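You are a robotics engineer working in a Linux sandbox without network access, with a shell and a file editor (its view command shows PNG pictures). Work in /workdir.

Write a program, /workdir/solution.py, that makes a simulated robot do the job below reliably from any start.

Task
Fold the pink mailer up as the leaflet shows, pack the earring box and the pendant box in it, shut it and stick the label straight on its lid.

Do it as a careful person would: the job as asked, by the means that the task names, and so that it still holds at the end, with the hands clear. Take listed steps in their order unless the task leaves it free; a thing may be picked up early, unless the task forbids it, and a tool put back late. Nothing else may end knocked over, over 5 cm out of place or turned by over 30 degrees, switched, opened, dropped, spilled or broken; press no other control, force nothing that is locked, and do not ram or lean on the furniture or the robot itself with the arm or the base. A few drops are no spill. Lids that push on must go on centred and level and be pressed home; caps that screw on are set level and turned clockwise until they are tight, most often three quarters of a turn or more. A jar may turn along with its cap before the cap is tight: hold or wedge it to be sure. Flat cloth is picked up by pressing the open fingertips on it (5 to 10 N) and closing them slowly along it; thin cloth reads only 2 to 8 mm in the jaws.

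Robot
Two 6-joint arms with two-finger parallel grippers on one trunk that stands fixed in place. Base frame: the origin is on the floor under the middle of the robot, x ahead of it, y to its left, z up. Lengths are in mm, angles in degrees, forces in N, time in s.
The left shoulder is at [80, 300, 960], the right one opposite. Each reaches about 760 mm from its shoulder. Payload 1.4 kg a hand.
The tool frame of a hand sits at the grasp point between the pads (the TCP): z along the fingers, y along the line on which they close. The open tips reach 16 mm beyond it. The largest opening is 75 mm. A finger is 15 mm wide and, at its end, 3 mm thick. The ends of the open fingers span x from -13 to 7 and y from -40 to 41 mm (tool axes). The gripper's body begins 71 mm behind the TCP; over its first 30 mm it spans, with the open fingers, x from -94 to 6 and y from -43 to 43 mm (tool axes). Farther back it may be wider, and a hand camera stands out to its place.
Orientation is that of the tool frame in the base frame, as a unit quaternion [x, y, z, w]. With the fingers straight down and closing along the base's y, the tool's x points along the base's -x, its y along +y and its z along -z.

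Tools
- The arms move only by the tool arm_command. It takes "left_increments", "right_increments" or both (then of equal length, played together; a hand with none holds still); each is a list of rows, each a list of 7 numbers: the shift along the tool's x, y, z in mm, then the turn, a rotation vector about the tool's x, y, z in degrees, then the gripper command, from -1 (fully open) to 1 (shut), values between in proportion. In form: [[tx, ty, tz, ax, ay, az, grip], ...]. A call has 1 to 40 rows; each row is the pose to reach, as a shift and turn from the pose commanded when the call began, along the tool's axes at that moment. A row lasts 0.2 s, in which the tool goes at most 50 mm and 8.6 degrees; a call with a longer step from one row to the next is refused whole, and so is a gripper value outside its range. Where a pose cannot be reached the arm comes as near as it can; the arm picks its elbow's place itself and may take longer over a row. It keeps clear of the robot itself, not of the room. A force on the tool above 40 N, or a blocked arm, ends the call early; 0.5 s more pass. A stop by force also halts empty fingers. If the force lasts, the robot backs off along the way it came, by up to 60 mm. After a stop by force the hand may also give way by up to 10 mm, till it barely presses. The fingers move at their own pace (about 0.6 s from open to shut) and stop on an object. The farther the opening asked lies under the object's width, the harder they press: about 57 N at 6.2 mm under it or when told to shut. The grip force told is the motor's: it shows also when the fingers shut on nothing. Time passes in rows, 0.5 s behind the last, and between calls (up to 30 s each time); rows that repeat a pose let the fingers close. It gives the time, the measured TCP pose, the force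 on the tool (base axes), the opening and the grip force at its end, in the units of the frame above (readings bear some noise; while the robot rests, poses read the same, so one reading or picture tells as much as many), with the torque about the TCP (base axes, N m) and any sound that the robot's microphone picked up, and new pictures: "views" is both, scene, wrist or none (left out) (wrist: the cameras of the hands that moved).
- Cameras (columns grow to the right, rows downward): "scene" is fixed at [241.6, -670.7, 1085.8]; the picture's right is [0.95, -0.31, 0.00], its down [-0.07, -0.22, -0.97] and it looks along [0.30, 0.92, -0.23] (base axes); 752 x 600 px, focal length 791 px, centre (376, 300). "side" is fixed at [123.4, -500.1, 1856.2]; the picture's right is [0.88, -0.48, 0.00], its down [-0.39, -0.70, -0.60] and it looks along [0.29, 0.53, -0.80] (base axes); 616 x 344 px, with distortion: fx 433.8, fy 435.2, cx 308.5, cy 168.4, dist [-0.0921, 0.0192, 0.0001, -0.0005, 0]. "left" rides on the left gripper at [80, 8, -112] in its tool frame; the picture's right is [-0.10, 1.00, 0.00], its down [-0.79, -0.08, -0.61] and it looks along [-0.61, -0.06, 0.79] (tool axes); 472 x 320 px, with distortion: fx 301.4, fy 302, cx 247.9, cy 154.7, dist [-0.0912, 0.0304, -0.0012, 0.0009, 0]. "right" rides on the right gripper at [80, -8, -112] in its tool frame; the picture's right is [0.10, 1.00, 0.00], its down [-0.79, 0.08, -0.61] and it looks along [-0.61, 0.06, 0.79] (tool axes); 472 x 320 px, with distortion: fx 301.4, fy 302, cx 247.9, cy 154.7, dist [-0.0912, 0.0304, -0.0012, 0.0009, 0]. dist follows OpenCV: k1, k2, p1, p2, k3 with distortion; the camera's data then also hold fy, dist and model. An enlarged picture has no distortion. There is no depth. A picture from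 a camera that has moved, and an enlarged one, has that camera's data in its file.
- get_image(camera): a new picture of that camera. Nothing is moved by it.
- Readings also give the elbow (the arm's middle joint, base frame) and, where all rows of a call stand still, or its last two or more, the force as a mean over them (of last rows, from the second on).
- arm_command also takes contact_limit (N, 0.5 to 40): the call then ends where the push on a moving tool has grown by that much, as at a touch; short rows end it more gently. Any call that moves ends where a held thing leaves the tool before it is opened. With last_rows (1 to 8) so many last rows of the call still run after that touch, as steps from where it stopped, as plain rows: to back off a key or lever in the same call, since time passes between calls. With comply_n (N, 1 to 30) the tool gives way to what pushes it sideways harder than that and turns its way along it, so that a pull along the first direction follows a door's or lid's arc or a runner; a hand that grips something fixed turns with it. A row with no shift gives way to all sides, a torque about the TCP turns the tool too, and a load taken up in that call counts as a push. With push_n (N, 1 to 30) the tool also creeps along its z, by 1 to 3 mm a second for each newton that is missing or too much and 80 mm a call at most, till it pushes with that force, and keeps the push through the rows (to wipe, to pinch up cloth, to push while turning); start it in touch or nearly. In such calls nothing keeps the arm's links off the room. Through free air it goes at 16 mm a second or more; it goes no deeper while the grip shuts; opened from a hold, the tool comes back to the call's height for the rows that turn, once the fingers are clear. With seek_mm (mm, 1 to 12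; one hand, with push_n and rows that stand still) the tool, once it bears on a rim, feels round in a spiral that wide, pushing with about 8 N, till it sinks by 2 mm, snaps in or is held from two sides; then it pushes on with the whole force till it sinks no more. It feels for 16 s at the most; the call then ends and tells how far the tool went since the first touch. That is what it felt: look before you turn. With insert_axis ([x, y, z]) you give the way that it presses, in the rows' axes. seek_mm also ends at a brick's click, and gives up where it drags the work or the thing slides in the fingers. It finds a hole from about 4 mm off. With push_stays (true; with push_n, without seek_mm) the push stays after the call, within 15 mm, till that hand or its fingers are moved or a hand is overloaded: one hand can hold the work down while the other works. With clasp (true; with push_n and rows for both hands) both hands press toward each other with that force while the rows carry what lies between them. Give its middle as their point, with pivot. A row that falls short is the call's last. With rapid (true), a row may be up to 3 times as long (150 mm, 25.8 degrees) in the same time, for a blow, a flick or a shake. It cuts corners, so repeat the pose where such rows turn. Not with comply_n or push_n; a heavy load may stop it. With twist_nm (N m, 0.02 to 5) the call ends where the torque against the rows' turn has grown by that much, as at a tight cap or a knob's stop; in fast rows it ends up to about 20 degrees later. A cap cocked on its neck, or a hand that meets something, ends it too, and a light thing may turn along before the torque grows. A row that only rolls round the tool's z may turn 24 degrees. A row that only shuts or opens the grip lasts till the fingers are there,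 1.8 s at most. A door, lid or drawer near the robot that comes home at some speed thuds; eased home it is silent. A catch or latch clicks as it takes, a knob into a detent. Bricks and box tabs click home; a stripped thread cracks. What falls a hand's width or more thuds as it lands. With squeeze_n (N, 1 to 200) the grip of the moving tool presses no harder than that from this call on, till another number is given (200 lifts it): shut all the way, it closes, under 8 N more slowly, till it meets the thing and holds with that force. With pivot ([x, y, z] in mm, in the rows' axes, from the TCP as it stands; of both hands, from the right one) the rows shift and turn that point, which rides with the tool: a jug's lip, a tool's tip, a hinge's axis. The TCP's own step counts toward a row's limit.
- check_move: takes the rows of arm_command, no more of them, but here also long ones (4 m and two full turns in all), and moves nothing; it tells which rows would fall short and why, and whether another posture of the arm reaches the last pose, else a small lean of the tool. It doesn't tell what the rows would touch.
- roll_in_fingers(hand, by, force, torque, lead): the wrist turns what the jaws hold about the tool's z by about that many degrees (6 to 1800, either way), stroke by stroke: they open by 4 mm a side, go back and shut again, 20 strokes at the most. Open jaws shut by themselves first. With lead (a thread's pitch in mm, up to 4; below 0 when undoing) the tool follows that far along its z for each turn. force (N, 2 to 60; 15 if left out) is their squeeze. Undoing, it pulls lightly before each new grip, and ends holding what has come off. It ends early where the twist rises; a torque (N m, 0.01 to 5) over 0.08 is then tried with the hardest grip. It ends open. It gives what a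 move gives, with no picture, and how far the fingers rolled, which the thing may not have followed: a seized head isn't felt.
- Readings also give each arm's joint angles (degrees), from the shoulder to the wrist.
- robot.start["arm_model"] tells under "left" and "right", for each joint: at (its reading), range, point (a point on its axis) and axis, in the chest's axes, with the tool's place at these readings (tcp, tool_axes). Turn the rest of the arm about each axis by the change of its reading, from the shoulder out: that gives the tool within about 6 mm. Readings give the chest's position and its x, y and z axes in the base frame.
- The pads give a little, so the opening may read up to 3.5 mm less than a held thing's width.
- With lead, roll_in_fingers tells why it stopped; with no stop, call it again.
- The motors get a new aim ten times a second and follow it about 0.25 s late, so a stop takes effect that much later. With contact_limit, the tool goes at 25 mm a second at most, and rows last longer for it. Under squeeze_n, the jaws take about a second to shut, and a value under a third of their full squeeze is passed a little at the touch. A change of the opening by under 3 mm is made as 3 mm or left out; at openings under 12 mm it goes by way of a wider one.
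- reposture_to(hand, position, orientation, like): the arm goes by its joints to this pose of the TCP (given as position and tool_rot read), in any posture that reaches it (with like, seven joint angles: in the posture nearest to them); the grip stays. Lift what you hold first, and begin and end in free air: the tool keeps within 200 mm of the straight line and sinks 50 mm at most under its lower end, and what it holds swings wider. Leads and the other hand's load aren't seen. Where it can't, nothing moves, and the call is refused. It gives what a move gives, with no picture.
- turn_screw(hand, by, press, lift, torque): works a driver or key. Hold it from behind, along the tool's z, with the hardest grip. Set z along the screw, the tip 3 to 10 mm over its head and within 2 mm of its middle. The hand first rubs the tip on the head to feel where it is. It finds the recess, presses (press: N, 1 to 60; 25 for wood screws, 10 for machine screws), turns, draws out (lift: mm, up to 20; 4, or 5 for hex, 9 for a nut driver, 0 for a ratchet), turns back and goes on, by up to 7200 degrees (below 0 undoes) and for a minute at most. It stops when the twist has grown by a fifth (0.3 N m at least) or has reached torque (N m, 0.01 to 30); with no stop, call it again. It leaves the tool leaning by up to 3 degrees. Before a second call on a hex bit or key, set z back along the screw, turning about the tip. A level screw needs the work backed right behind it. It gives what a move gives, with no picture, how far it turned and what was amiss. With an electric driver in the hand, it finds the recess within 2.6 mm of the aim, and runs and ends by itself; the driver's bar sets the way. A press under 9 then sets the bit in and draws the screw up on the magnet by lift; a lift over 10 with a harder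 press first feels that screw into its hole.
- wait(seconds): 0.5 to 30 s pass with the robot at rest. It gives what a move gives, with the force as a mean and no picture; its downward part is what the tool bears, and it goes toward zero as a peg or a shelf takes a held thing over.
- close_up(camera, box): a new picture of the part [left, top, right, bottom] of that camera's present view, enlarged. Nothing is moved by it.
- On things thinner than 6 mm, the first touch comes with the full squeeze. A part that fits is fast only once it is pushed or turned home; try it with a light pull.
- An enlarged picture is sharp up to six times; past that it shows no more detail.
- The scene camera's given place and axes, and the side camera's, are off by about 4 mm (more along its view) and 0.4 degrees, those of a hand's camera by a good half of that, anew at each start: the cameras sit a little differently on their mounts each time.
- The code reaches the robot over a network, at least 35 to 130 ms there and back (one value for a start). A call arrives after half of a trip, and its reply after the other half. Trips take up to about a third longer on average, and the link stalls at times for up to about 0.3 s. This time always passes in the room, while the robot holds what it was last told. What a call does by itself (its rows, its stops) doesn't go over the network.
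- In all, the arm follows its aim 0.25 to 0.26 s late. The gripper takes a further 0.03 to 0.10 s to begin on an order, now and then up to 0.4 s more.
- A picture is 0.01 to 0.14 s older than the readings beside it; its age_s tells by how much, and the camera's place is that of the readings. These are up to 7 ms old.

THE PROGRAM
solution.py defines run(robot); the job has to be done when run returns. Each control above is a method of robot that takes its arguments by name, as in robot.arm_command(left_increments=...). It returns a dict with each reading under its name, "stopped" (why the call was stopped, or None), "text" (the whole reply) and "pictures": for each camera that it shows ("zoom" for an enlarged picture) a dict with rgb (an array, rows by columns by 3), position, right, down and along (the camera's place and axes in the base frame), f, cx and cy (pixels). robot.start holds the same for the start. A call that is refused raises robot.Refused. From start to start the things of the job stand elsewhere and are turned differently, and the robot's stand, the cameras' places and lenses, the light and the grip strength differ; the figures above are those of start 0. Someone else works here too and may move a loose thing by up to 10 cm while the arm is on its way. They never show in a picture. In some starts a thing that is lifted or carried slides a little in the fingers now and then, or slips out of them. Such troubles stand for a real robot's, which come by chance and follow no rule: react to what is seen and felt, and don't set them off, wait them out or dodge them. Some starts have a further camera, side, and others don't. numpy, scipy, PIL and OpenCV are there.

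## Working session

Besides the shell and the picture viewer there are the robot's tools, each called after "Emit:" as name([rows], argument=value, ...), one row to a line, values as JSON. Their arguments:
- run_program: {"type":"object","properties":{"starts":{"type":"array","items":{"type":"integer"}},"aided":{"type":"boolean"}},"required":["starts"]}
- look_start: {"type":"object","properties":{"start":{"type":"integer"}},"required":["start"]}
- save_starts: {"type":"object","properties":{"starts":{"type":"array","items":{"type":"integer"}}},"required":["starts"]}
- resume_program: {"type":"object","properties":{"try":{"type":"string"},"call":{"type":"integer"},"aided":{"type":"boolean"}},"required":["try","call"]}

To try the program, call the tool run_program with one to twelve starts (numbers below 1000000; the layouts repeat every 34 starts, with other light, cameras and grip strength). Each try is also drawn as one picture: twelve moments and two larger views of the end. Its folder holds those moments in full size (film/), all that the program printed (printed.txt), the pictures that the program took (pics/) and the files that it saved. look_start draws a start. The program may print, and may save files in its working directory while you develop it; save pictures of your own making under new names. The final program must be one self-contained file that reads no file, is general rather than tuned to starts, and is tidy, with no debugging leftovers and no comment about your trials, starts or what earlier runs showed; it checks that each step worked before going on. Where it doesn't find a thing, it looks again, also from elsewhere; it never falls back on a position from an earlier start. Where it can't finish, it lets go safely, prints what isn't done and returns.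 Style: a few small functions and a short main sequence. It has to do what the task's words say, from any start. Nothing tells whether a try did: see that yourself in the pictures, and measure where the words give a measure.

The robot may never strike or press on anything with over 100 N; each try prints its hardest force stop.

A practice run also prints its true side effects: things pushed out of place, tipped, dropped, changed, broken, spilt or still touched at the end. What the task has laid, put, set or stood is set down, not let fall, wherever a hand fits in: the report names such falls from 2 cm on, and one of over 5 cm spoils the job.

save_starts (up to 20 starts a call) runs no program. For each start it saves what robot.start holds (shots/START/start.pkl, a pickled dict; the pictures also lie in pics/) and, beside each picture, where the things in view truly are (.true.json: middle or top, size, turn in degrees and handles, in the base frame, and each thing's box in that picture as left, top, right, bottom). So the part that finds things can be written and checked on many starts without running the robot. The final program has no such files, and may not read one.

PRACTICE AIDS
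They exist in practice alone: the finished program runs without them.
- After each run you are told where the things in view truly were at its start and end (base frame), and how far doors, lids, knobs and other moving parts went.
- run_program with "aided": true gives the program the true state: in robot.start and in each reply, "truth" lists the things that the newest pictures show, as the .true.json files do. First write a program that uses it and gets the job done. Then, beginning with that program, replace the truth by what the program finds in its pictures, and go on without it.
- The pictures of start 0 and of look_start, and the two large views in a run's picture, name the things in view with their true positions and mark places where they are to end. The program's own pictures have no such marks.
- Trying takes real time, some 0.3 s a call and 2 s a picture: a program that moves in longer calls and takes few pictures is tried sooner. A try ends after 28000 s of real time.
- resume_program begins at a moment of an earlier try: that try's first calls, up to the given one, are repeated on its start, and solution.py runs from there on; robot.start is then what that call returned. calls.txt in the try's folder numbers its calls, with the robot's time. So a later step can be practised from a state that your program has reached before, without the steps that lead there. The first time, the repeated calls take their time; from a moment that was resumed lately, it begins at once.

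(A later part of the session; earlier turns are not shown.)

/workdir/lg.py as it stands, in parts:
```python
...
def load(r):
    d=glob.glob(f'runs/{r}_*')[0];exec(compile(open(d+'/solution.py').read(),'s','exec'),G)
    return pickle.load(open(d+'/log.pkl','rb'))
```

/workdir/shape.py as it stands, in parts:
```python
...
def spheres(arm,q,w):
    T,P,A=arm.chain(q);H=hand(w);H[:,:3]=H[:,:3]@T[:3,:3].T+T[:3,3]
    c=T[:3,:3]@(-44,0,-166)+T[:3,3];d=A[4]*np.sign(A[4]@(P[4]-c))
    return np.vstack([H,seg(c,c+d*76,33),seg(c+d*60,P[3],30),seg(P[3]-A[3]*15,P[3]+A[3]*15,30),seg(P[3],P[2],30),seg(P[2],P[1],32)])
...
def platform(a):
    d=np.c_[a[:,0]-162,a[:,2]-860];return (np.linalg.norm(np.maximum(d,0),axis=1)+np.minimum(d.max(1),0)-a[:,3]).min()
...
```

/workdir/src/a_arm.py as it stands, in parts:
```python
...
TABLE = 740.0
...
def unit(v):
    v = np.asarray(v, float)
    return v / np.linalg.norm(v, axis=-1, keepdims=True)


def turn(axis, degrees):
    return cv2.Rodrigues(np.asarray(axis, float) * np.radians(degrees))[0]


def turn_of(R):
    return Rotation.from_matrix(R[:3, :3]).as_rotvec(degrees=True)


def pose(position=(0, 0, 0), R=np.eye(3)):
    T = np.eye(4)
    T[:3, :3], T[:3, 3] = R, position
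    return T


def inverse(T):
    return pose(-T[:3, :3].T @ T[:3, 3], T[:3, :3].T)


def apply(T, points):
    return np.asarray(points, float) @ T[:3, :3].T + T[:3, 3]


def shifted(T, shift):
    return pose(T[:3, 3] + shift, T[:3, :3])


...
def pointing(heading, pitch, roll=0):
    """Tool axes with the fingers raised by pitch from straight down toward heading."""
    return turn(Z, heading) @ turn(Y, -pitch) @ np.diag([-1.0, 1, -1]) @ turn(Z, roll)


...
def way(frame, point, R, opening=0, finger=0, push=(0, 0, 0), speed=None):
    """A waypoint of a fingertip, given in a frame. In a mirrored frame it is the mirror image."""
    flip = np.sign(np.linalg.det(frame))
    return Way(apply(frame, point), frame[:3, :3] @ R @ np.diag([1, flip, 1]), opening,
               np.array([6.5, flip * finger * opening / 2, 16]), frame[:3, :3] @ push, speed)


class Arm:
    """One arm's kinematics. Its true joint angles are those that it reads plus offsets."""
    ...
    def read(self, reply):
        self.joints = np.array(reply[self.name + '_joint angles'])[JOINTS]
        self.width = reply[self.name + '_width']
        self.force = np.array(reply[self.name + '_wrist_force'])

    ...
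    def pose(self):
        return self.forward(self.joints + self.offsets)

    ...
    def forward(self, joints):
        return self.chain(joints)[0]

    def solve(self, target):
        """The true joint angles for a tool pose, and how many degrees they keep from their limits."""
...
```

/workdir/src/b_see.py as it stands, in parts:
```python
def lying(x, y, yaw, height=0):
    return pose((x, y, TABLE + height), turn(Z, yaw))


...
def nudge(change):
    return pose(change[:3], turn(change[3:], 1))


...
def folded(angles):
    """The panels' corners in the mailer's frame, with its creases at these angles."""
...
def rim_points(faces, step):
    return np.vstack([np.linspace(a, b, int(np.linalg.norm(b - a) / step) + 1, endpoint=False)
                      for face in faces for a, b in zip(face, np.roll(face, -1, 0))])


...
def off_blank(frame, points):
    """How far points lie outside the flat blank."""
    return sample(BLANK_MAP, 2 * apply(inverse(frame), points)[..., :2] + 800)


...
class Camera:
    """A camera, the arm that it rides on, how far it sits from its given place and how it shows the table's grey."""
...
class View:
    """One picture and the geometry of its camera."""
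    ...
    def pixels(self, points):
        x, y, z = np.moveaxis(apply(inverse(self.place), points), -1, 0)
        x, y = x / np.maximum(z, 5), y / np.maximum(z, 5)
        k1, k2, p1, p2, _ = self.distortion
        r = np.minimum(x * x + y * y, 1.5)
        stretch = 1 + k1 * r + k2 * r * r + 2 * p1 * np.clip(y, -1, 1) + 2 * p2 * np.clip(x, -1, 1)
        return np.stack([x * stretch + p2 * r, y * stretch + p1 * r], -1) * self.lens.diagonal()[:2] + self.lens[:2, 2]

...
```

```bash
cd /workdir && cat src/b_see.py; cat t1.py; cat e17.py
```

```text
def lying(x, y, yaw, height=0):
    return pose((x, y, TABLE + height), turn(Z, yaw))


def place_of(frame):
    return np.array([*frame[:2, 3], np.degrees(np.arctan2(frame[1, 0], frame[0, 0]))])


def nudge(change):
    return pose(change[:3], turn(change[3:], 1))


def mirrored(half):
    return half + [(-u, v) for u, v in reversed(half)]


def cut_blank():
    """The panels by name: the panel each hangs on, the direction and distance of its crease, and its corners when flat."""
    panels = {'floor': (None, Y, 0, mirrored([(80.8, -51), (80.8, 51)])),
              'front': ('floor', -Y, 51, mirrored([(78.4, -108.3), (78.4, -51)])),
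              'back': ('floor', Y, 51, mirrored([(78.4, 51), (78.4, 109.4)])),
              'lid': ('back', Y, 109.4, mirrored([(72.5, 109.4), (72.5, 209)])),
              'tuck': ('lid', Y, 209, mirrored([(68.8, 209), (68.8, 246), (62, 258), (50, 263)]))}
    ear = [(78.4, 51), (121, 51), (125.5, 57), (125.5, 92), (100, 107), (78.4, 108)]
    for side in (1, -1):
        for name, parent, corners in (
                ('wall', 'floor', [(80.8, -51.8), (138.8, -51.8), (138.8, 51.8), (80.8, 51.8)]),
                ('rim', ('wall', side), [(138.8, -49), (143.6, -49), (143.6, 49), (138.8, 49)]),
                ('lining', ('rim', side), [(143.6, -48.8), (201.5, -46), (201.5, 46), (143.6, 48.8)]),
                ('front ear', 'front', [(u, -v) for u, v in ear]),
                ('back ear', 'back', ear),
                ('wing', 'lid', [(72.5, 110), (90, 116), (108, 134), (122.6, 154.5), (122.6, 187.5), (72.5, 204)])):
            panels[name, side] = parent, side * X, corners[0][0], [(side * u, v) for u, v in corners]
    return panels


PANELS = cut_blank()


def folded(angles):
    """The panels' corners in the mailer's frame, with its creases at these angles."""
    frames, faces = {None: pose(0.75 * Z)}, []
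    for name, (parent, out, distance, corners) in PANELS.items():
        frames[name] = frames[parent] @ pose(distance * out, turn(np.cross(out, Z), angles.get(name, 0))) @ pose(-distance * out)
        faces.append(apply(frames[name], np.c_[corners, np.zeros(len(corners))]))
    return faces


def rim_points(faces, step):
    return np.vstack([np.linspace(a, b, int(np.linalg.norm(b - a) / step) + 1, endpoint=False)
                      for face in faces for a, b in zip(face, np.roll(face, -1, 0))])


def signed_distance(mask):
    return np.where(mask, 0.5 - ndimage.distance_transform_edt(mask), ndimage.distance_transform_edt(~mask) - 0.5)


def sample(image, pixels):
    return ndimage.map_coordinates(image, np.moveaxis(pixels, -1, 0)[::-1], order=1, mode='nearest', output=float)


def painted(shape, polygons):
    image = np.zeros(shape, np.uint8)
    for polygon in polygons:
        cv2.fillConvexPoly(image, cv2.convexHull(np.int32(np.clip(polygon, -9000, 9000) * 16)), 1, shift=4)
    return image > 0


BLANK_MAP = ndimage.gaussian_filter(signed_distance(painted((1600, 1600), [2 * f[:, :2] + 800 for f in folded({})])), 1) / 2


def off_blank(frame, points):
    """How far points lie outside the flat blank."""
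    return sample(BLANK_MAP, 2 * apply(inverse(frame), points)[..., :2] + 800)


def grown(mask, pixels):
    return cv2.dilate(np.uint8(mask), cv2.getStructuringElement(cv2.MORPH_ELLIPSE, (2 * pixels + 1,) * 2)) > 0


def border(mask, least):
    """The pixels round the patches of a mask that have at least this area, moved out to its very edge."""
    contours = cv2.findContours(np.uint8(mask), cv2.RETR_EXTERNAL, cv2.CHAIN_APPROX_NONE)[0]
    pixels = np.vstack([np.zeros((0, 2), int)] + [c[:, 0] for c in contours if cv2.contourArea(c) > least])
    pixels = pixels[((pixels > 1) & (pixels < np.subtract(mask.shape[::-1], 2))).all(1)]
    inward = np.stack([cv2.Sobel(np.float32(mask), -1, *axis, ksize=5)[pixels[:, 1], pixels[:, 0]] for axis in ((1, 0), (0, 1))], -1)
    return pixels - 0.5 * unit(inward + 1e-6)


def thinned(points, most):
    return points[::len(points) // most + 1]


@dataclass(eq=False)
class Camera:
    """A camera, the arm that it rides on, how far it sits from its given place and how it shows the table's grey."""
    name: str
    arm: Arm = None
    error: np.ndarray = field(default_factory=lambda: np.zeros(6))
    grey: np.ndarray = None


class View:
    """One picture and the geometry of its camera."""

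    def __init__(self, camera, picture):
        self.camera = camera
        self.rgb = cv2.GaussianBlur(np.float32(picture['rgb']), (0, 0), 0.8)
        self.shape = self.rgb.shape[:2]
        self.lens = np.array([[picture['f'], 0, picture['cx']], [0, picture.get('fy', picture['f']), picture['cy']], [0, 0, 1]])
        self.distortion = np.array(picture.get('dist', np.zeros(5)), float)
        self.given = pose(picture['position'], Rotation.from_matrix(np.transpose([picture[k] for k in ('right', 'down', 'along')])).as_matrix())
        self.joints = camera.arm and camera.arm.joints
        self.locate()

    def locate(self):
        arm = self.camera.arm
        self.place = self.given @ nudge(self.camera.error)
        if arm:
            self.place = arm.forward(self.joints + arm.offsets) @ inverse(arm.forward(self.joints)) @ self.place

    def pixels(self, points):
        x, y, z = np.moveaxis(apply(inverse(self.place), points), -1, 0)
        x, y = x / np.maximum(z, 5), y / np.maximum(z, 5)
        k1, k2, p1, p2, _ = self.distortion
        r = np.minimum(x * x + y * y, 1.5)
        stretch = 1 + k1 * r + k2 * r * r + 2 * p1 * np.clip(y, -1, 1) + 2 * p2 * np.clip(x, -1, 1)
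        return np.stack([x * stretch + p2 * r, y * stretch + p1 * r], -1) * self.lens.diagonal()[:2] + self.lens[:2, 2]

    def rays(self, pixels):
        return np.c_[cv2.undistortPoints(pixels[:, None].astype(float), self.lens, self.distortion)[:, 0], np.ones(len(pixels))]

    def ground(self, rays, height):
        rays = rays @ self.place[:3, :3].T
        return self.place[:3, 3] + rays * ((TABLE + height - self.place[2, 3]) / np.minimum(rays[:, 2:], -0.01))

    def at(self, image, points):
        """What an image of this view holds at a grid of points; 0 outside the picture."""
        return cv2.remap(np.float32(image), np.float32(self.pixels(points)), None, cv2.INTER_LINEAR)

    @cached_property
    def tones(self):
        return np.moveaxis(self.rgb / self.camera.grey, -1, 0)

    @cached_property
    def pink(self):
        r, g, b = self.tones
        return (r - g > 0.05 + 0.1 * g) & (b > 0.88 * g) & (b - g < 0.55 * (r - g))

    @cached_property
    def purple(self):
        r, g, b = self.tones
        return (b - g > 0.05 + 0.2 * g) & (r > g) & (b > r)

    @cached_property
    def dark(self):
        return (self.tones.max(0) < 0.55) & ~self.pink & ~self.purple

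    @cached_property
    def plain(self):
        smooth = cv2.GaussianBlur(np.log(self.rgb + 10), (0, 0), 1)
        return cv2.morphologyEx(smooth, cv2.MORPH_GRADIENT, np.ones((5, 5))).max(-1) < 0.12


CELL = 5
GRID = np.stack(np.meshgrid(np.arange(0, 950, CELL), np.arange(-650, 650, CELL), TABLE, indexing='ij'), -1)[:, :, 0]


def learn_grey(camera, views):
    colours = np.vstack([view.at(view.rgb, GRID[80:125, 60:210]).reshape(-1, 3) for view in views if view.camera is camera])
    colours = colours[np.ptp(colours, axis=1) < 0.17 * colours.max(1)]
    camera.grey = np.median(colours[colours[:, 1] > 0.65 * np.percentile(colours[:, 1], 85)], axis=0)


def share(views, shows, height=0):
    """For each cell at this height over the table, in what share of the views that see it a mask is set."""
    points = GRID + height * Z
    return (sum(view.at(shows(view), points) for view in views)
            / (sum(view.at(shows(view) | ~grown(view.dark, 4), points) for view in views) + 0.3))


def best_match(evidence, pattern, reach, yaws):
    """The place, and its score, at which a pattern (a function of points in a thing's frame) best fits a map of evidence."""
    steps = np.arange(-reach, reach + 1, CELL)
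    points = np.stack(np.meshgrid(steps, steps, 0, indexing='ij'), -1)[:, :, 0]
    kernels = [np.float32(pattern(points @ turn(Z, yaw))) for yaw in yaws]
    scores = np.array([cv2.filter2D(np.float32(evidence), -1, k / k.clip(0).sum(), borderType=cv2.BORDER_CONSTANT) for k in kernels])
    k, i, j = np.unravel_index(scores.argmax(), scores.shape)
    return lying(*GRID[i, j, :2], yaws[k]), scores.max()


def spot_blank(views):
    def pattern(points):
        off = off_blank(np.eye(4), points)
        return 2.0 * (off < 0) - (off < 40)
    return best_match(share(views, lambda view: view.pink), pattern, 320, range(0, 360, 6))


def calibrate(views, blank):
    """Fits the joints' offsets, the cameras' errors and the blank's place to the blank's outline in all views."""
    edges = {}
    for view in views:
        pixels = border(view.pink, 1500)
        pixels = pixels[sample(grown(~grown(~view.dark & ~view.purple, 2), 7), pixels) == 0]
        if len(pixels) > 50:
            edges[view] = view.rays(thinned(pixels, 150))
    cameras = list(dict.fromkeys(view.camera for view in views))
    arms = [camera.arm for camera in cameras if camera.arm]
    spread = np.array([[3] * 6] * len(arms) + [np.repeat((1.5, 0.2) if camera.arm else (4, 0.4), 3) for camera in cameras])

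    def misses(x):
        rows = x[3:].reshape(-1, 6) * spread
        for arm, row in zip(arms, rows):
            arm.offsets = row
        for camera, row in zip(cameras, rows[len(arms):]):
            camera.error = row
        for view in views:
            view.locate()
        return off_blank(lying(*x[:3]), np.vstack([view.ground(rays, 1.2) for view, rays in edges.items()]))
    x = np.r_[place_of(blank), np.zeros(spread.size)]
    for scale in (15, 4, 1):
        x = least_squares(lambda x: np.r_[softened(misses(x), scale), 2 * x[3:]], x, max_nfev=25, ftol=1e-5).x
    return lying(*x[:3]), np.median(abs(misses(x)))


def softened(misses, scale):
    """Misses whose squares grow ever more slowly beyond scale."""
    return np.sign(misses) * scale * np.sqrt(np.log1p((misses / scale) ** 2))
import sys,pickle,glob,time
exec(open('src/a_arm.py').read()+open('src/b_see.py').read())
np.set_printoptions(precision=2,suppress=True,linewidth=200)
def loadrun(d):
    L=pickle.load(open(d+'/log.pkl','rb'));arms={h:Arm(h,L[0]) for h in HANDS};cams={n:Camera(n,arms.get(n)) for n in('left','right','scene')};views=[];T={}
    for l in L:
        for t in l.get('truth',[]): T.setdefault(t['name'],t)
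        if 'left_joint angles' in l:
            for a in arms.values(): a.read(l)
        views+=[View(cams[n],p) for n,p in l.get('pictures',{}).items() if n in cams]
    return arms,cams,views,T
if __name__=='__main__':
  for d in sorted(glob.glob('runs/070_*')):
    arms,cams,views,T=loadrun(d);t=time.time()
    for c in cams.values(): learn_grey(c,views)
    M,sc=spot_blank(views);t1=time.time();M2,e=calibrate(views,M);m=T['pink mailer'];tr=np.r_[m['centre'][:2],m['yaw']]
    print(d[9:],round(sc,2),place_of(M)-tr,place_of(M2)-tr,round(e,2),'%.1f %.1f'%(t1-t,time.time()-t1));print('   ',*[a.offsets for a in arms.values()],*[c.error.round(1) for c in cams.values()][:2])
    pickle.dump(([a.offsets for a in arms.values()],[(c.error,c.grey) for c in cams.values()],M2),open(d+'/cal.pkl','wb'))
WIDE=[((420,310,200),pointing(165,8)),((330,400,230),pointing(75,22)),((300,480,230),pointing(100,30)),((130,470,230),pointing(95,30)),((130,270,190),pointing(95,2))]
NEAR=[((110,-70,110),ahead(15)),((130,20,110),ahead(40,20)),((100,0,110),pointing(180,40)),((140,-50,120),ahead(25,-12)),((100,10,150),pointing(150,28)),((140,-90,130),pointing(180,15))]
def main(robot):
    b=Body(robot);ARMS[:]=b.arms
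    c=apply(true_frame(),(0,50,0));room=pose((0,0,TABLE),turn(Z,-90))
    for F,P in((room,WIDE),(shifted(room,(np.clip(c[0],390,470),np.clip(c[1],-40,100),0)),NEAR)):
        for p,R in P:
            b.together([way(own(F,a),p,R) for a in b.arms])
            for a in b.arms: robot.get_image(camera=a.name)
        robot.get_image(camera='scene')
```

```bash
cd /workdir && cat src/dev0.py src/dev1.py mk.sh dry.py last.sh; cat e9.py e14.py e15.py e16.py; cat cal1.py; cat t2.py; ls runs | tail -15
```

```text
import pickle
np.set_printoptions(precision=2,suppress=True,linewidth=200)
ARMS=[];LOG=[];TRUTH={}
class Spy:
    def __init__(s,r):
        s.r=r;s.start=r.start;s.Refused=r.Refused;s.n=CALL0;s.note('start',{},r.start)
    def note(s,name,kw,r):
        for t in r.get('truth',[]): TRUTH[t['name'].replace('pink mailer ','')]=t
        LOG.append(dict(r,call=name,kw=kw,n=s.n,state=[[np.asarray(x).tolist() for x in(a.aim,a.trend,a.goal,a.offsets,a.at.point,a.at.R,a.at.opening,a.at.tip,a.at.push)] for a in ARMS]))
        for k in r:
            if 'out of reach' in k: print('SHORT',s.n,k[:5],r[k])
            if not k.startswith(('left_','right_','chest','time_s','text','stopped','pictures','truth','taken','arm_model','stops so','left hand out','right hand out','left joints','right joints')) and 'times;' not in k: print('!!',s.n,k,r[k])
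        if r.get('stopped'): print('STOPPED',s.n,r['stopped'])
    def __getattr__(s,name):
        def f(**kw):
            r=getattr(s.r,name)(**kw);s.n+=1;s.note(name,kw,r);return r
        return f
DOWN=np.diag([-1.,1,-1])
def ori(yaw,pitch=0,roll=0):
    return turn(Z,yaw)@turn(Y,-pitch)@DOWN@turn(Z,roll)
def zoom(robot,cam,P,half):
    p=[l['pictures'][cam] for l in LOG if cam in l.get('pictures',{})][-1];d=np.array(P)-p['position'];z=d@p['along'];H,W=p['rgb'].shape[:2]
    u,v=p['cx']+p['f']*d@p['right']/z,p['cy']+p['f']*d@p['down']/z;w=half*p['f']/z
    return robot.close_up(camera=cam,box=[int(max(0,u-w)),int(max(0,v-w*H/W)),int(min(W,u+w)),int(min(H,v+w*H/W))])
def run(robot):
    robot=Spy(robot)
    try: main(robot)
    finally: pickle.dump(LOG,open('log.pkl','wb'))
SHORT={'front wall':'F','back wall':'B','lid':'Lid','tuck flap':'Tk','left front ear':'lFE','right front ear':'rFE','left back ear':'lBE','right back ear':'rBE','left outer wall':'lO','left wall top':'lT','left inner wall':'lI','right outer wall':'rO','right wall top':'rT','right inner wall':'rI','left lid wing':'lW','right lid wing':'rW'}
def ang(l=None):
    l=l or LOG[-1]
    T={t['name'].replace('pink mailer ',''):t for t in l.get('truth',[])}
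    m=T.get('pink mailer')
    return (f"M{m['centre'][0]:.0f},{m['centre'][1]:.0f},{m['centre'][2]:.0f},{m['yaw']:.0f},{m['tilt']:.0f} " if m else '')+' '.join(f"{s}{T[n]['now']:.0f}" for n,s in SHORT.items() if n in T and abs(T[n]["now"])>1.6)
def true_frame():
    m=TRUTH['pink mailer'];return pose([*m['centre'][:2],TABLE],turn(Z,m['yaw']))
def note(text,frame=None,arm=None):
    print(LOG[-1]['n'],text,'' if arm is None else apply(np.linalg.inv(frame),arm.fingertip).round().astype(int),brief(),*[l for l in LOG[-1].get('text','').split('\n') if 'sound' in l or 'click' in l])
def body9(robot):
    b=Body(robot);A=b.right;L=b.left
    A.offsets=np.array([0.62,0.19,-0.3,0.36,1.87,-2.42]);L.offsets=np.array([1.22,-1.65,2.79,-3.69,1.26,-0.47])
    for a in b.arms: a.rest(a.at.opening if a.width>8 else 0)
    ARMS[:]=b.arms;restore(b)
    for n in SHORT: TRUTH.setdefault(n,{'now':83,'name':n})
    robot.get_image(camera='side');robot.get_image(camera='scene')
    return b,L,A
def snap(robot,P=(0,0,30),half=150,cam="scene"): DRY or zoom(robot,cam,apply(true_frame(),P),half)
DRY=False
def moved(x,y,yaw):
    if DRY: TRUTH['pink mailer']=dict(TRUTH['pink mailer'],centre=[x,y,741],yaw=yaw)
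def need(name,least):
    assert DRY or TRUTH[name]['now']>least,name
def unreachable(arm,end,joints,miss):
    print('unreachable',arm.name,end.point.round(),joints.round(),round(miss))
    assert DRY or miss>-2
def restore(b):
    for a,s in zip(b.arms,STATE):
        s=[np.array(x) for x in s];a.aim,a.trend,a.goal,a.offsets=s[:4];a.at=Way(s[4],s[5],float(s[6]),s[7],s[8])
def thing(n): t=TRUTH[n];return pose([*t['centre'][:2],TABLE],turn(Z,t['yaw']))
def facing(T,step,heading): return max((T@pose(R=turn(Z,a)) for a in range(0,360,step)),key=lambda F:F[:3,1]@turn(Z,heading)@X)
def inside(): print({n:apply(inverse(true_frame()),TRUTH[n+' box']['centre']).round() for n in('earring','pendant')})
LAST=set()
def brief():
    a=ang().split();o=[x for x in a if x not in LAST];pre=lambda x:x.rstrip('0123456789,-');keep={x for x in LAST if pre(x) not in map(pre,a)};LAST.clear();LAST.update(keep,a);return ' '.join(o)
f=$1; shift; python state.py $1 > v/state.py; cat src/a_arm.py src/c_fold.py src/dev0.py src/dev1.py v/state.py $f > solution.py; python dry.py "$@" > v/dry.txt 2>&1; grep -i -B3 "Error" v/dry.txt | tail -8; grep -E "unreach|TIGHT" v/dry.txt | head -30
import pickle,sys,json,glob,traceback,numpy as np,shape
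src=open('solution.py').read().replace("pickle.dump(LOG,open('log.pkl','wb'))","pass");G={'__name__':'__main__'};exec(compile(src,'solution.py','exec'),G)
class Fake:
    Refused=RuntimeError
    def __init__(s,n):
        if ':' in n:
            r,k=n.split(':');L=pickle.load(open(glob.glob(f'runs/{r}_*/log.pkl')[0],'rb'));s.start=dict(L[0]);T=[]
            for l in [l for l in L if l["n"]<=int(k)]: T+=l.get('truth',[]);s.start.update({a:b for a,b in l.items() if a!='pictures'})
            s.start['truth']=T
        else:
            s.start=pickle.load(open(f'shots/{n}/start.pkl','rb'));s.start['truth']=sum([json.load(open(f'shots/{n}/pics/000_{c}.true.json'))['things'] for c in('scene','left','right','side')],[])
        s.r=dict(s.start,truth=[])
    def __getattr__(s,n): return lambda **k:dict(s.r)
W={};ARMS={};aim_for=G['Arm'].aim_for
def hooked(a,q,row):
    r=aim_for(a,q,row);ARMS[a.name]=a;a.k=getattr(a,'k',0)+1
    a.S=[shape.spheres(a,j,row.opening) for j in(q,r[:6]+a.offsets)]
    where=a.name[0]+':'+'/'.join(f'{f.name}' +(str(f.lineno) if f.name=='main' else '') for f in traceback.extract_stack() if f.filename=='solution.py' and f.name not in('run','go','follow'))
    o=ARMS.get('left' if a.name=='right' else 'right')
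    v=[shape.gap(a.S[i],o.S[i]) if o else 999 for i in(0,1)]+[shape.platform(S[:-24]) for S in a.S]+[(a.S[0][shape.NF:,2]-a.S[0][shape.NF:,3]).min()-740,min((q-a.low).min(),(a.high-q).min())]
    W[where]=np.minimum(W.get(where,999),v);return r
def send(b,aims,**k):
    for a in aims: a.joints=a.goal-a.offsets;a.width=a.at.opening
    return True
G['Arm'].aim_for=hooked;G['Body'].send=send;G['Body'].hear=lambda *a:0;G['Body'].reply=Fake(sys.argv[1]).r
G['TRUTH'].update({n:{'now':50} for n in G['SHORT']});G['DRY']=True;G['note']=lambda *a:0
for a in sys.argv[2:]: exec(a,G)
G['run'](Fake(sys.argv[1]))
for k,v in W.items():
    bad=[f'{n} {x:.0f}' for n,x,m in zip(('arms','armsCmd','plat','platCmd','table','joint'),v,(20,35,20,25,15,2.5)) if x<m]
    if bad: print('TIGHT',k,*bad)
R=$(ls -d /workdir/runs/* | tail -1); date +%T; echo $R; head -c -1900 $R/printed.txt
def main(robot):
    b,L,A=body9(robot);S=lambda a:own(true_frame(),a)
    def park(a,v=0): hop(b,a,way(S(a),(210,v,120),ahead(30,0)))
    def lift(arm,H,r,name):
        for k in range(3):
            pry(b,arm,S(arm)@H,r);robot.get_image(camera=arm.name)
            if TRUTH[name]['now']>7 or DRY: break
        need(name,7)
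    def back(arm,other):
        park(arm,40);hold(b,other,S(other),50,36,pointing(155,42))
        H=pose((78.4,70,0));lift(arm,H,47.1,arm.name+' back ear');crease(b,arm,S(arm)@H,47.1,.5,.7)
    if CALL0<22:
      back(A,L);park(L)
      pinch(b,A,back_ear(S(A),0,20,(22,10),34));carry(b,A,true_frame(),pose((425,20,TABLE),turn(Z,-90)));let_go(b,A);moved(425,20,-90);note('carried')
      park(A,-60)
    if CALL0<36:
      H=pose((52,-51,0),turn(Z,-90))@np.diag([1,-1,1,1])
      hold(b,L,S(L),-5,27,turn(X,-30)@pointing(160,38));lift(A,H,57.3,'front wall')
      crease(b,A,S(A)@H,57.3,4,2);need('front wall',80)
    for arm,other in((A,L),(L,A)):
        hop(b,arm,way(S(arm),(100,-80,110),pointing(180,45)));pinch(b,other,way(S(other),(50,-50,40),pointing(180,45),34))
        pinch_fold(b,arm,S(arm)@pose((78.4,-51,25)),(14,-44),45);let_go(b,other)
    back(L,A);park(A)
    pinch(b,L,back_ear(S(L),0,20,(22,10),34));carry(b,L,true_frame(),pose((385,0,TABLE),turn(Z,-90)));let_go(b,L);moved(385,0,-90)
    snap(robot);robot.get_image(camera='side');note('ready')
    for n in('left front','left back','right front','right back'): need(n+' ear',80)
    raise_back(b,L,A,true_frame());snap(robot);need('back wall',75)
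    roll_side(b,L,A,true_frame());snap(robot)
def main(robot):
    global n
    b,L,A=body9(robot);S=lambda a:own(true_frame(),a);M=true_frame
    def n(t,arm,brace):
        if DRY: return
        robot.get_image(camera='side');robot.get_image(camera='scene');l=LOG[-1];l['truth']=list(TRUTH.values())
        T=S(arm)@pose((0,51,.75),turn(X,TRUTH['back wall']['now']-90))@pose((0,0,58.4),turn(X,TRUTH['lid']['now']))
        note(str(t)+str(apply(inverse(M()),brace.fingertip).round().astype(int)),T@pose((0,0,99.6),turn(X,TRUTH['tuck flap']['now'])),arm)
    m=M()
    tuck_in(b,A,L,M());b.wait(10)
    need('lid',88);b.go(A,replace(A.at,push=0*Z),replace(A.at.raised(70),speed=4));park(b,A,M());n('end',A,L);b.wait(20);n('end',A,L);snap(robot)
def main(robot):
    b,L,A=body9(robot);M=true_frame()
    F=shifted(pose((578,-217,TABLE),turn(Z,-81)),62*Z)
    def n(t,half=90):
        if DRY: return
        robot.get_image(camera='side');robot.get_image(camera='scene');zoom(robot,'scene',A.fingertip+(25,0,0),half);zoom(robot,'side',A.fingertip+(25,0,0),half)
        l=TRUTH['label'];print(LOG[-1]['n'],t,A.width,A.fingertip.round(),l['centre'],l['yaw'],l['tilt'],l.get('foot_top_z'),l['size'])
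    def at(F,v,z,pitch,opening,**k): return way(F,(9.5,v,z),pointing(90,pitch,-90),opening,**k)
    hop(b,A,at(F,-60,4,60,26));b.go(A,at(F,-25,1,60,26,speed=5));n('in')
    b.go(A,*[at(F,-25,1,60,0,speed=4)]*4);n('shut')
    b.go(A,at(F,-22,20,60,0,speed=3));n('up20')
    b.go(A,at(F,-15,70,60,0,speed=5));n('up70')
    G=M@pose((25,9,60))
    b.go(A,at(G,-10,80,50,0));n('over')
def main(robot):
    TRUTH["pink mailer"]=dict(name="pink mailer",centre=[381,-4,741],yaw=-85,tilt=0);b,L,A=body9(robot);M=true_frame()
    def n(t,half=100,pic=True):
        if DRY: return
        robot.get_image(camera='side');robot.get_image(camera='scene');pic and zoom(robot,'scene',apply(G,(0,0,0)),half)
        l=TRUTH['label'];print(LOG[-1]['n'],t,A.width,apply(inverse(G),A.fingertip).round(),apply(inverse(G),l['centre']).round(),l['yaw'],l['tilt'],l.get('foot_top_z'),brief())
    def at(F,v,z,pitch,opening,**k): return way(F,(9.5,v,z),pointing(90,pitch,-90),opening,**k)
    G=M@pose((25,8,57))
    b.go(A,at(G,-5,52,50,0),at(G,-5,45,50,0,speed=2));n('touch',pic=False)
    b.go(A,*(at(G,40-63*spoke(a)[0],63*spoke(a)[2],50+(45-a)/8,0,speed=3) for a in (35,25,15,5)));n('laid',pic=False)
    R=pointing(-30,60)
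    hop(b,L,way(G,(0,28,20),R))
    for v in(30,12): b.go(L,*(way(G,(0,v,z),R,0,push=-f*Z,speed=s) for z,f,s in((12,0,5),(1,0,3),(1,10,4),(1,10,4),(12,0,6))[:5-(v==12)]));n('held',pic=False)
    b.go(A,*[at(G,-20,9,50,12,speed=4)]*3);n('open')
    for v in(-30,-42,-55,-70):
        b.go(A,at(G,v,10,35,12,speed=2));n('out',pic=v in(-30,-55))
    b.go(A,at(G,-70,50,35,12,speed=4));n('up');park(b,L,M)
    for u,v in((0,25),(0,0),(0,-32)):
        b.go(A,*(way(G,(u,v,z),pointing(110,25),0,push=-f*Z,speed=s) for z,f,s in((25,0,None),(0,0,4),(0,6,4),(0,6,4),(25,0,6))));n('press',pic=False)
    park(b,A,M);n('end');DRY or zoom(robot,'side',apply(G,(0,0,0)),130)
import pickle,numpy as np,sys
from scipy.spatial.transform import Rotation as Rot
from scipy.optimize import least_squares
np.set_printoptions(precision=2,suppress=True,linewidth=200)
J=[0,1,3,4,5,6]
class Kin:
    def __init__(s,m,chest):
        s.at=np.array(m['at'])[J];s.pt=np.array(m['point'])[J]+chest;s.ax=np.array(m['axis'])[J];s.ax/=np.linalg.norm(s.ax,axis=1)[:,None]
        s.T=np.eye(4);s.T[:3,:3]=Rot.from_matrix(np.array(m['tool_axes']).T).as_matrix();s.T[:3,3]=np.array(m['tcp'])+chest;s.range=np.array(m['range'])[J]
    def fk(s,q,full=False):
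        Rs=Rot.from_rotvec(s.ax*np.radians(q-s.at)[:,None]).as_matrix();R=np.eye(3);t=np.zeros(3);P=[];A=[]
        for i in range(6):
            P.append(R@s.pt[i]+t);A.append(R@s.ax[i]);t=t+R@(s.pt[i]-Rs[i]@s.pt[i]);R=R@Rs[i]
        T=np.eye(4);T[:3,:3]=R;T[:3,3]=t;T=T@s.T
        return (T,np.array(P),np.array(A)) if full else T
    def ik(s,T,q):
        for i in range(20):
            F,P,A=s.fk(q,1);Jm=np.c_[np.cross(A,F[:3,3]-P),A*200].T
            e=np.r_[T[:3,3]-F[:3,3],200*Rot.from_matrix(T[:3,:3]@F[:3,:3].T).as_rotvec()]
            q=q+np.degrees(np.linalg.solve(Jm.T@Jm+10*np.eye(6),Jm.T@e))
        return q
    def grav(s,q):
        T,P,A=s.fk(q,1)
        C=[P[1],(P[1]+P[2])/2,(P[2]+P[3])/2,P[4],P[5],T[:3,:3]@[-44,0,-90]+T[:3,3]];M=[.1,1.47,.98,.47,.4,.6]
        return np.array([sum(A[i]@np.cross((C[j]-P[i])/1000,[0,0,-9.8*M[j]]) for j in range(i,6)) for i in range(6)])
if __name__=='__main__':
  for run in sys.argv[1:]:
    am,c,yaw,out=pickle.load(open(run+'/fit.pkl','rb'))
    for h in('left','right'):
        E=[o for o in out if o[0]==h];K=Kin(am[h],np.array(E[0][1]['chest position']))
        D=[]
        for _,l,p,e,I in E:
            q=np.array(l[h+'_joint angles'])[J];Tr=np.eye(4);Tr[:3,:3]=Rot.from_quat(l[h+'_tool_rot']).as_matrix();Tr[:3,3]=l[h+'_position']
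            F=K.fk(q);qc=K.ik(l['cmd'][h],q)
            p0=l['pictures'][h];C0=np.eye(4);C0[:3,:3]=np.array([p0['right'],p0['down'],p0['along']]).T;C0[:3,3]=p0['position']
            C=np.eye(4);C[:3,:3]=np.array([p['right'],p['down'],p['along']]).T;C[:3,3]=p['position']
            if h=='left' and len(D)<12 and len(sys.argv)==2: print(F[:3,3]-Tr[:3,3],q-qc,K.grav(q)[1:4])
            cov=np.linalg.inv(I)*10+np.diag([.5]*3+[.1]*3)**2
            D.append((q,np.linalg.inv(F)@C0,C,np.linalg.cholesky(np.linalg.inv(cov)).T,K.grav(q),q-qc,F))
        for name,use in (('off',[0]),('off+mount',[0,1]),('off+mount+flex',[0,1,2]),('off+mount+flex+lash',[0,1,2,3]),('o+m+f+gravlash',[0,1,2,4]),('all',[0,1,2,3,4])):
            def f(x,show=False):
                X=np.zeros((5,6));X[use]=x.reshape(-1,6);r=[];tip=[]
                M=np.eye(4);M[:3,:3]=Rot.from_rotvec(X[1,3:]*.1,degrees=True).as_matrix();M[:3,3]=X[1,:3]
                for q,mt,C,W,g,dq,F in D:
                    Tt=K.fk(q+X[0]+X[2]*g+X[3]*np.tanh(dq*5)+X[4]*np.tanh(g*20));Cp=Tt@mt@M
                    e=np.r_[Cp[:3,3]-C[:3,3],Rot.from_matrix(Cp[:3,:3]@C[:3,:3].T).as_rotvec(degrees=True)];r.append(W@e)
                    tip.append(np.r_[(Cp@[0,-20,240,1]-C@[0,-20,240,1])[:3],e[3:]])
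                if show: print(h,name,'rms',np.sqrt(np.mean(np.square(tip),0)),*X[use])
                return np.r_[np.concatenate(r),x/3]
            s=least_squares(f,np.zeros(6*len(use)),loss='soft_l1');f(s.x,1)
from t1 import *
arms,cams,views,T=loadrun('runs/070_start9')
for c in cams.values(): learn_grey(c,views)
m=T['pink mailer'];M=lying(*m['centre'][:2],m['yaw']);M2,e=calibrate(views,M)
ims=[]
for v in views:
    px=border(v.pink,1500);px=px[sample(grown(~grown(~v.dark&~v.purple,2),7),px)==0]
    if len(px)<10: continue
    r=off_blank(M2,v.ground(v.rays(px),1.2));a=v.camera.arm
    print(v.camera.name,len(px),np.percentile(r,[10,50,90]),a and (inverse(a.forward(v.joints))@v.given)[:3,3])
    im=np.uint8(v.rgb[...,::-1]).copy()
    for p in px: im[int(p[1]+.5),int(p[0]+.5)]=(0,255,0)
    for p in v.pixels(apply(M2,rim_points(folded({}),6))): cv2.circle(im,tuple(np.int32(p.round())),1,(255,0,0),-1)
    if v.camera.name=='left': ims.append(im)
cv2.imwrite('v/a.jpg',np.vstack([np.hstack(ims[i:i+3]) for i in(0,3,6)]))
063_start9
064_start9
065_start9
066_start9
067_start9
068_start9
069_start9
070_start10
070_start11
070_start16
070_start29
070_start5
070_start7
070_start8
070_start9
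```

View /workdir/v/lay.png

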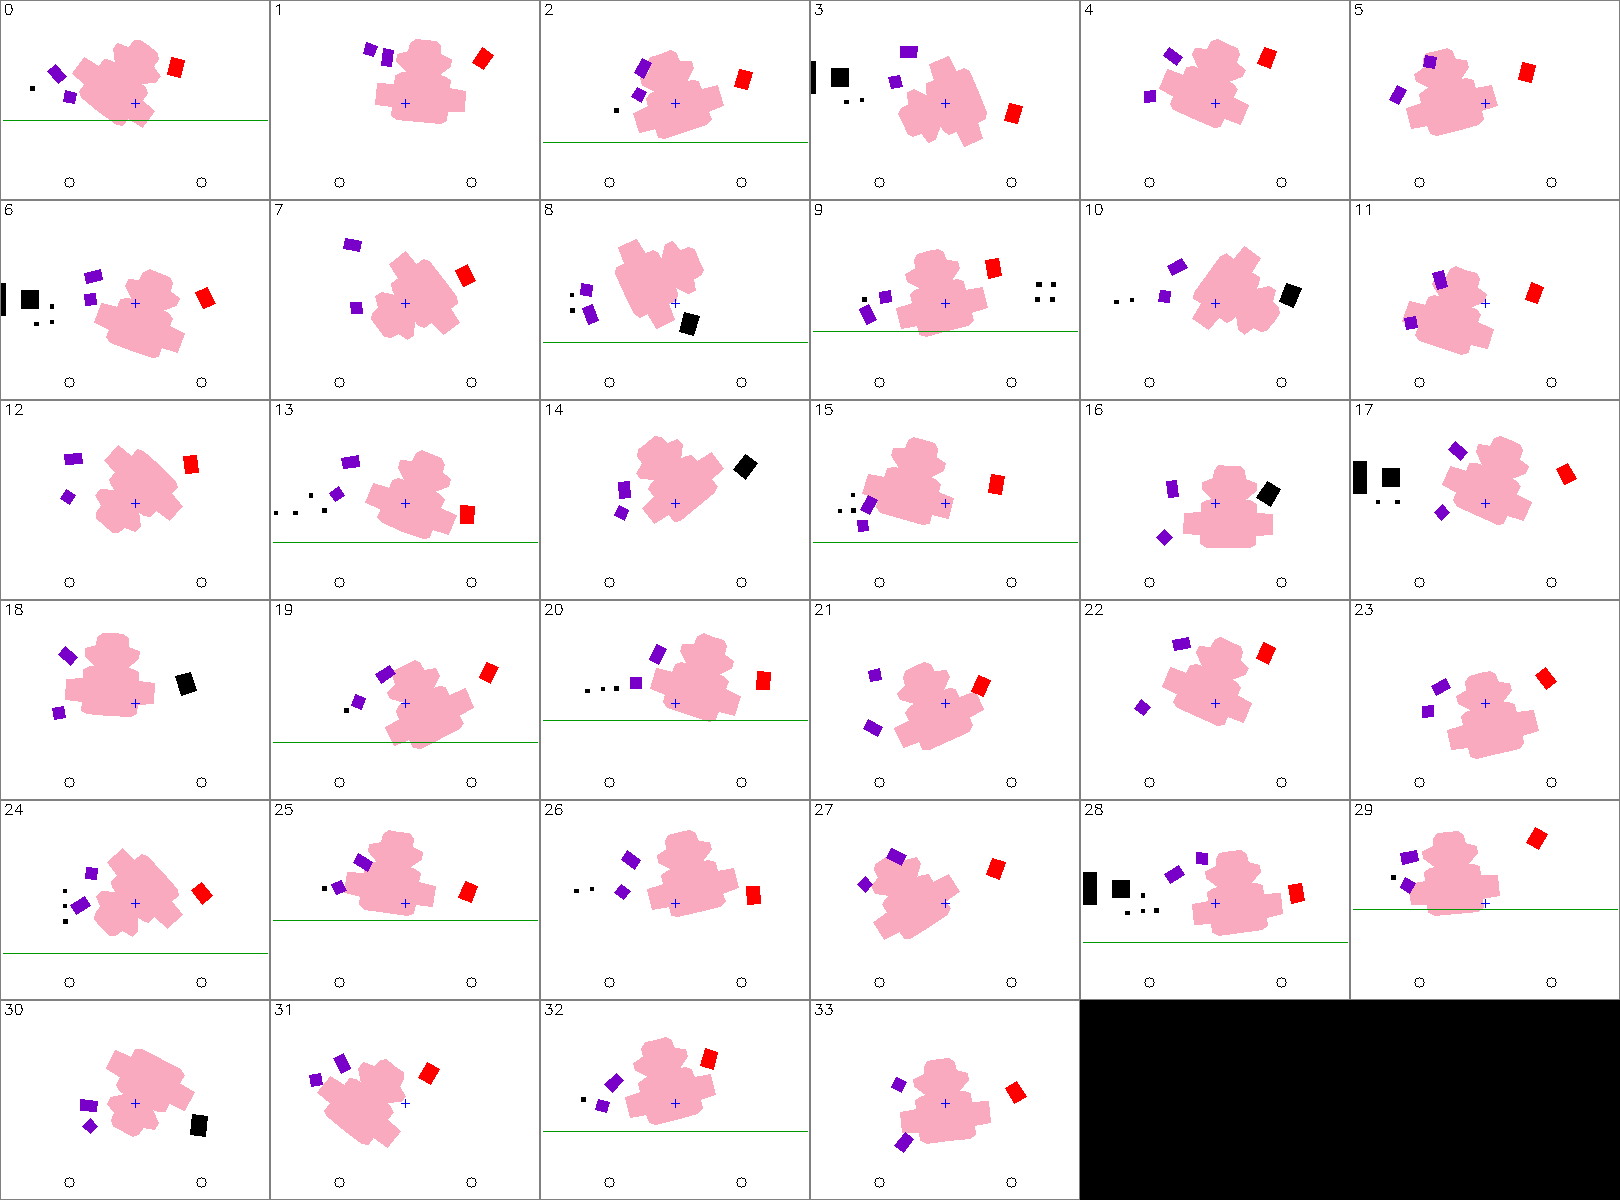

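```bash
cd /workdir && cat shape.py; cat > opt1.py <<'E'
import pickle,shape
exec(open('src/a_arm.py').read()+open('src/b_see.py').read())
np.set_printoptions(precision=2,suppress=True,linewidth=200)
S=pickle.load(open('shots/9/start.pkl','rb'));A=Arm('right',S);cam=Camera('right',A);V=View(cam,S['pictures']['right']);MOUNT=inverse(A.pose)@V.given
rng=np.random.default_rng(0)
C=np.array([450,0,TABLE]);F=lying(450,0,-90);B=F@pose((0,-50,0))
P=rim_points(folded({}),8);P=P[off_blank(np.eye(4),P)>-1.2];N=unit(np.stack([off_blank(np.eye(4),P+d)-off_blank(np.eye(4),P-d) for d in(X,Y,0*Z)],-1)+1e-9)
def rel(q,x,M): return inverse(B@lying(x[12],x[13],x[14],-TABLE))@A.forward(q+x[:6])@M(x)
def jac(q,M):
    T=rel(q,np.zeros(15),M);return np.array([np.r_[(D:=inverse(T)@rel(q,d*.01,M))[:3,3],turn_of(D)]*100 for d in np.eye(15)]).T
Mc=lambda x:MOUNT@nudge(x[6:12]);Mt=lambda x:pose((6.5,0,16))
work=[A.solve(way(lying(390,0,-90),p,R).tool)[0] for p,R in(((125,70,0),pointing(90,22)),((50,-108,0),turn(X,-12)@pointing(180,22)),((50,36,0),pointing(155,42)),((80,0,15),pointing(90,40)),((60,-50,40),pointing(180,45)),((40,60,150),pointing(180,52)),((0,0,80),pointing(180,54)))]
W=np.vstack([jac(q,Mt)[:3] for q in work])
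cands=[]
while len(cands)<700:
    h,p,r=rng.integers(12,39)*5,rng.integers(-8,10)*5,rng.integers(-18,19)*5;R=pointing(h,p,r)
    ax=R@MOUNT[:3,2];pt=(np.r_[rng.normal(0,50,2),0]-ax*rng.uniform(100,330)).round(-1)
    if pt[2]<100 or pt[2]>240: continue
    ok=True
    for dx,dy in((0,0),(-40,50),(30,50),(30,-50),(-40,-50)):
        qq,m=A.solve(way(shifted(F,(dx,dy,0)),pt,R).tool);Sp=shape.spheres(A,qq,0)
        if dx==0:q=qq
        ok&=m>6 and (Sp[:,1]+Sp[:,3]).max()-dy<-45 and shape.platform(Sp[:-24])>55 and (Sp[:,2]-Sp[:,3]).min()>TABLE+95 and (Sp[:,0]+Sp[:,3]).max()<560
        if not ok:break
    if not ok: continue
    V.place=A.forward(q)@MOUNT;T0=V.place;px=V.pixels(apply(B,P));vis=((px>5)&(px<(467,315))).all(1)&~((px[:,1]>130)&(abs(px[:,0]-250)<15+(px[:,1]-130)*.6))
    if vis.sum()<60: continue
    t=unit(V.pixels(apply(B,P+np.cross(Z,N)))-px);n=t[:,::-1]*(1,-1);Jp=[]
    for d in np.eye(6):
        V.place=T0@nudge(d*.01);Jp.append(((V.pixels(apply(B,P))-px)*n).sum(1)[vis]*100)
    Jp=np.array(Jp).T;J=jac(q,Mc);cov=np.linalg.inv(Jp.T@Jp/1.2**2)+J[:,:6]@J[:,:6].T*.1**2
    cands.append(((tuple(map(int,pt)),(int(h),int(p),int(r))),J.T@np.linalg.inv(cov)@J,q,vis.mean()))
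I0=np.diag(1/np.r_[[3]*6,[1.5]*3,[.2]*3,100,100,10]**2)
cost=lambda I:np.sqrt(np.trace(W@np.linalg.solve(I,W.T))/len(work))
for K in(6,8,12):
    ch=list(rng.integers(0,700,K))
    for it in range(3):
        for k in range(K):
            I=I0+sum(cands[c][1] for j,c in enumerate(ch) if j!=k);ch[k]=min((c for c in range(700) if c not in ch or c==ch[k]),key=lambda c:cost(I+cands[c][1]))
    I=I0+sum(cands[c][1] for c in ch);print(K,cost(I),np.sqrt(np.diag(np.linalg.inv(I))))
    for c in ch: print('  ',cands[c][0],cands[c][2].round(),round(cands[c][3],2))
E
time python opt1.py
```

```text
import numpy as np,cv2
from scipy.spatial import cKDTree
def seg(a,b,r,step=12):
    n=int(np.linalg.norm(np.subtract(a,b))/step)+2
    return np.c_[np.linspace(a,b,n),np.full(n,r)]
def hand(w):
    S=[]
    for s in(1,-1):
        for z,x0,t in((14,-5,3),(5,-13,5),(-11,-29,7),(-28,-45,13),(-42,-65,19),(-56,-96,24)):
            S.append(seg((6.5-t/2,s*(w/2+t/2),z),(x0+t/2,s*(w/2+t/2),z),t/2,8))
    global NF;NF=sum(map(len,S))
    for y in(-31,-10,10,31): S.append(seg((-6,y,-77),(-86,y,-77),12))
    S+=[seg((-44,0,-100),(-44,0,-175),30),seg((0,0,-124),(85,0,-124),7),[[90,0,-122,14]]]
    return np.vstack(S)
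def spheres(arm,q,w):
    T,P,A=arm.chain(q);H=hand(w);H[:,:3]=H[:,:3]@T[:3,:3].T+T[:3,3]
    c=T[:3,:3]@(-44,0,-166)+T[:3,3];d=A[4]*np.sign(A[4]@(P[4]-c))
    return np.vstack([H,seg(c,c+d*76,33),seg(c+d*60,P[3],30),seg(P[3]-A[3]*15,P[3]+A[3]*15,30),seg(P[3],P[2],30),seg(P[2],P[1],32)])
def gap(a,b):
    D=np.linalg.norm(a[:,None,:3]-b[:,:3],axis=2)-a[:,None,3]-b[:,3];return D.min()
def platform(a):
    d=np.c_[a[:,0]-162,a[:,2]-860];return (np.linalg.norm(np.maximum(d,0),axis=1)+np.minimum(d.max(1),0)-a[:,3]).min()
if __name__=='__main__':
    from lg import *;from rect import proj
    L=load('019');l=[l for l in L if 'zoom' in l.get('pictures',{})][1];ims=[]
    for p,r in((L[0]['pictures']['side'],L[0]),(dict(L[0]['pictures']['scene'],rgb=cv2.imread(sorted(glob.glob('runs/019*/film/*'))[11])[...,::-1]),L[-2])):
        im=p['rgb'][...,::-1].copy();print(im.shape)
        for h,o in(('right',[0.62,0.19,-0.3,0.36,1.87,-2.42]),('left',[1.22,-1.65,2.79,-3.69,1.26,-0.47])):
            a=G['Arm'](h,L[0]);a.read(r);S=spheres(a,a.joints+o,a.width)
            for s,u in zip(S[::2],proj(p,S[::2,:3])):
                z=(s[:3]-p['position'])@p['along']
                if z>50 and abs(u).max()<3000: cv2.circle(im,tuple(u.astype(int)),int(s[3]*p['f']/z),(0,255,0) if h=='right' else (0,0,255))
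        ims.append(cv2.resize(im,(600,im.shape[0]*600//im.shape[1])))
    cv2.imwrite('v/a.jpg',np.vstack(ims))
6 0.9778872141226523 [ 2.8   0.16  0.22  0.14  0.09  0.24  0.53  0.5   0.6   0.09  0.13  0.16 16.64 14.69  2.81]
   ((190, -50, 100), (110, 45, -70)) [ 28.   1. 152. -17.  96. -64.] 0.66
   ((100, -100, 100), (130, 5, 70)) [ 27.  24. 105.  47.  89.  57.] 0.38
   ((50, -280, 180), (145, 35, 80)) [ 56. -32. 147.  30.  91.  81.] 0.74
   ((160, 10, 140), (125, 10, -70)) [ 25.  27.  90.  53.  88. -80.] 0.72
   ((130, 30, 170), (135, 15, -85)) [  26.   24.   89.   52.   85. -103.] 0.66
   ((300, -170, 120), (190, 45, 70)) [-20.  24. 112.  71.  52. -60.] 0.72
8 0.8524853221498991 [ 2.8   0.15  0.19  0.12  0.08  0.23  0.5   0.37  0.53  0.07  0.13  0.16 16.63 14.69  2.8 ]
   ((100, -100, 100), (130, 5, 70)) [ 27.  24. 105.  47.  89.  57.] 0.38
   ((150, 40, 100), (140, 45, -75)) [  16.   18.  130.   -8.   67. -101.] 0.5
   ((50, -280, 180), (145, 35, 80)) [ 56. -32. 147.  30.  91.  81.] 0.74
   ((130, 30, 170), (135, 15, -85)) [  26.   24.   89.   52.   85. -103.] 0.66
   ((300, -170, 120), (190, 45, 70)) [-20.  24. 112.  71.  52. -60.] 0.72
   ((140, -140, 130), (120, 45, 85)) [ 18. -22. 162.  -4.  81.  76.] 0.47
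   ((190, -50, 100), (110, 45, -70)) [ 28.   1. 152. -17.  96. -64.] 0.66
   ((150, -50, 120), (170, 5, 20)) [ 26.  31.  88.  58.  86. -34.] 0.66
12 0.7092139682321997 [ 2.8   0.13  0.16  0.09  0.07  0.22  0.48  0.31  0.45  0.06  0.13  0.16 16.63 14.69  2.8 ]
   ((150, 40, 100), (140, 45, -75)) [  16.   18.  130.   -8.   67. -101.] 0.5
   ((130, 30, 170), (135, 15, -85)) [  26.   24.   89.   52.   85. -103.] 0.66
   ((300, -170, 120), (190, 45, 70)) [-20.  24. 112.  71.  52. -60.] 0.72
   ((100, -100, 100), (130, 5, 70)) [ 27.  24. 105.  47.  89.  57.] 0.38
   ((180, -60, 110), (120, 45, -90)) [ 27.  -4. 157. -18.  88. -92.] 0.62
   ((140, -140, 130), (120, 45, 85)) [ 18. -22. 162.  -4.  81.  76.] 0.47
   ((50, -280, 180), (145, 35, 80)) [ 56. -32. 147.  30.  91.  81.] 0.74
   ((130, -120, 160), (75, -5, -25)) [28. 26. 89. 69. 87. 17.] 0.62
   ((160, 10, 140), (125, 10, -70)) [ 25.  27.  90.  53.  88. -80.] 0.72
   ((290, -10, 100), (170, 30, -15)) [  -6.   24.  104.   49.   60. -100.] 0.79
   ((190, -50, 100), (110, 45, -70)) [ 28.   1. 152. -17.  96. -64.] 0.66
   ((190, -180, 180), (130, 0, -20)) [ 33.   3. 112.  65.  90. -27.] 0.65
real	0m10.861s
user	0m10.963s
sys	0m0.100s
```

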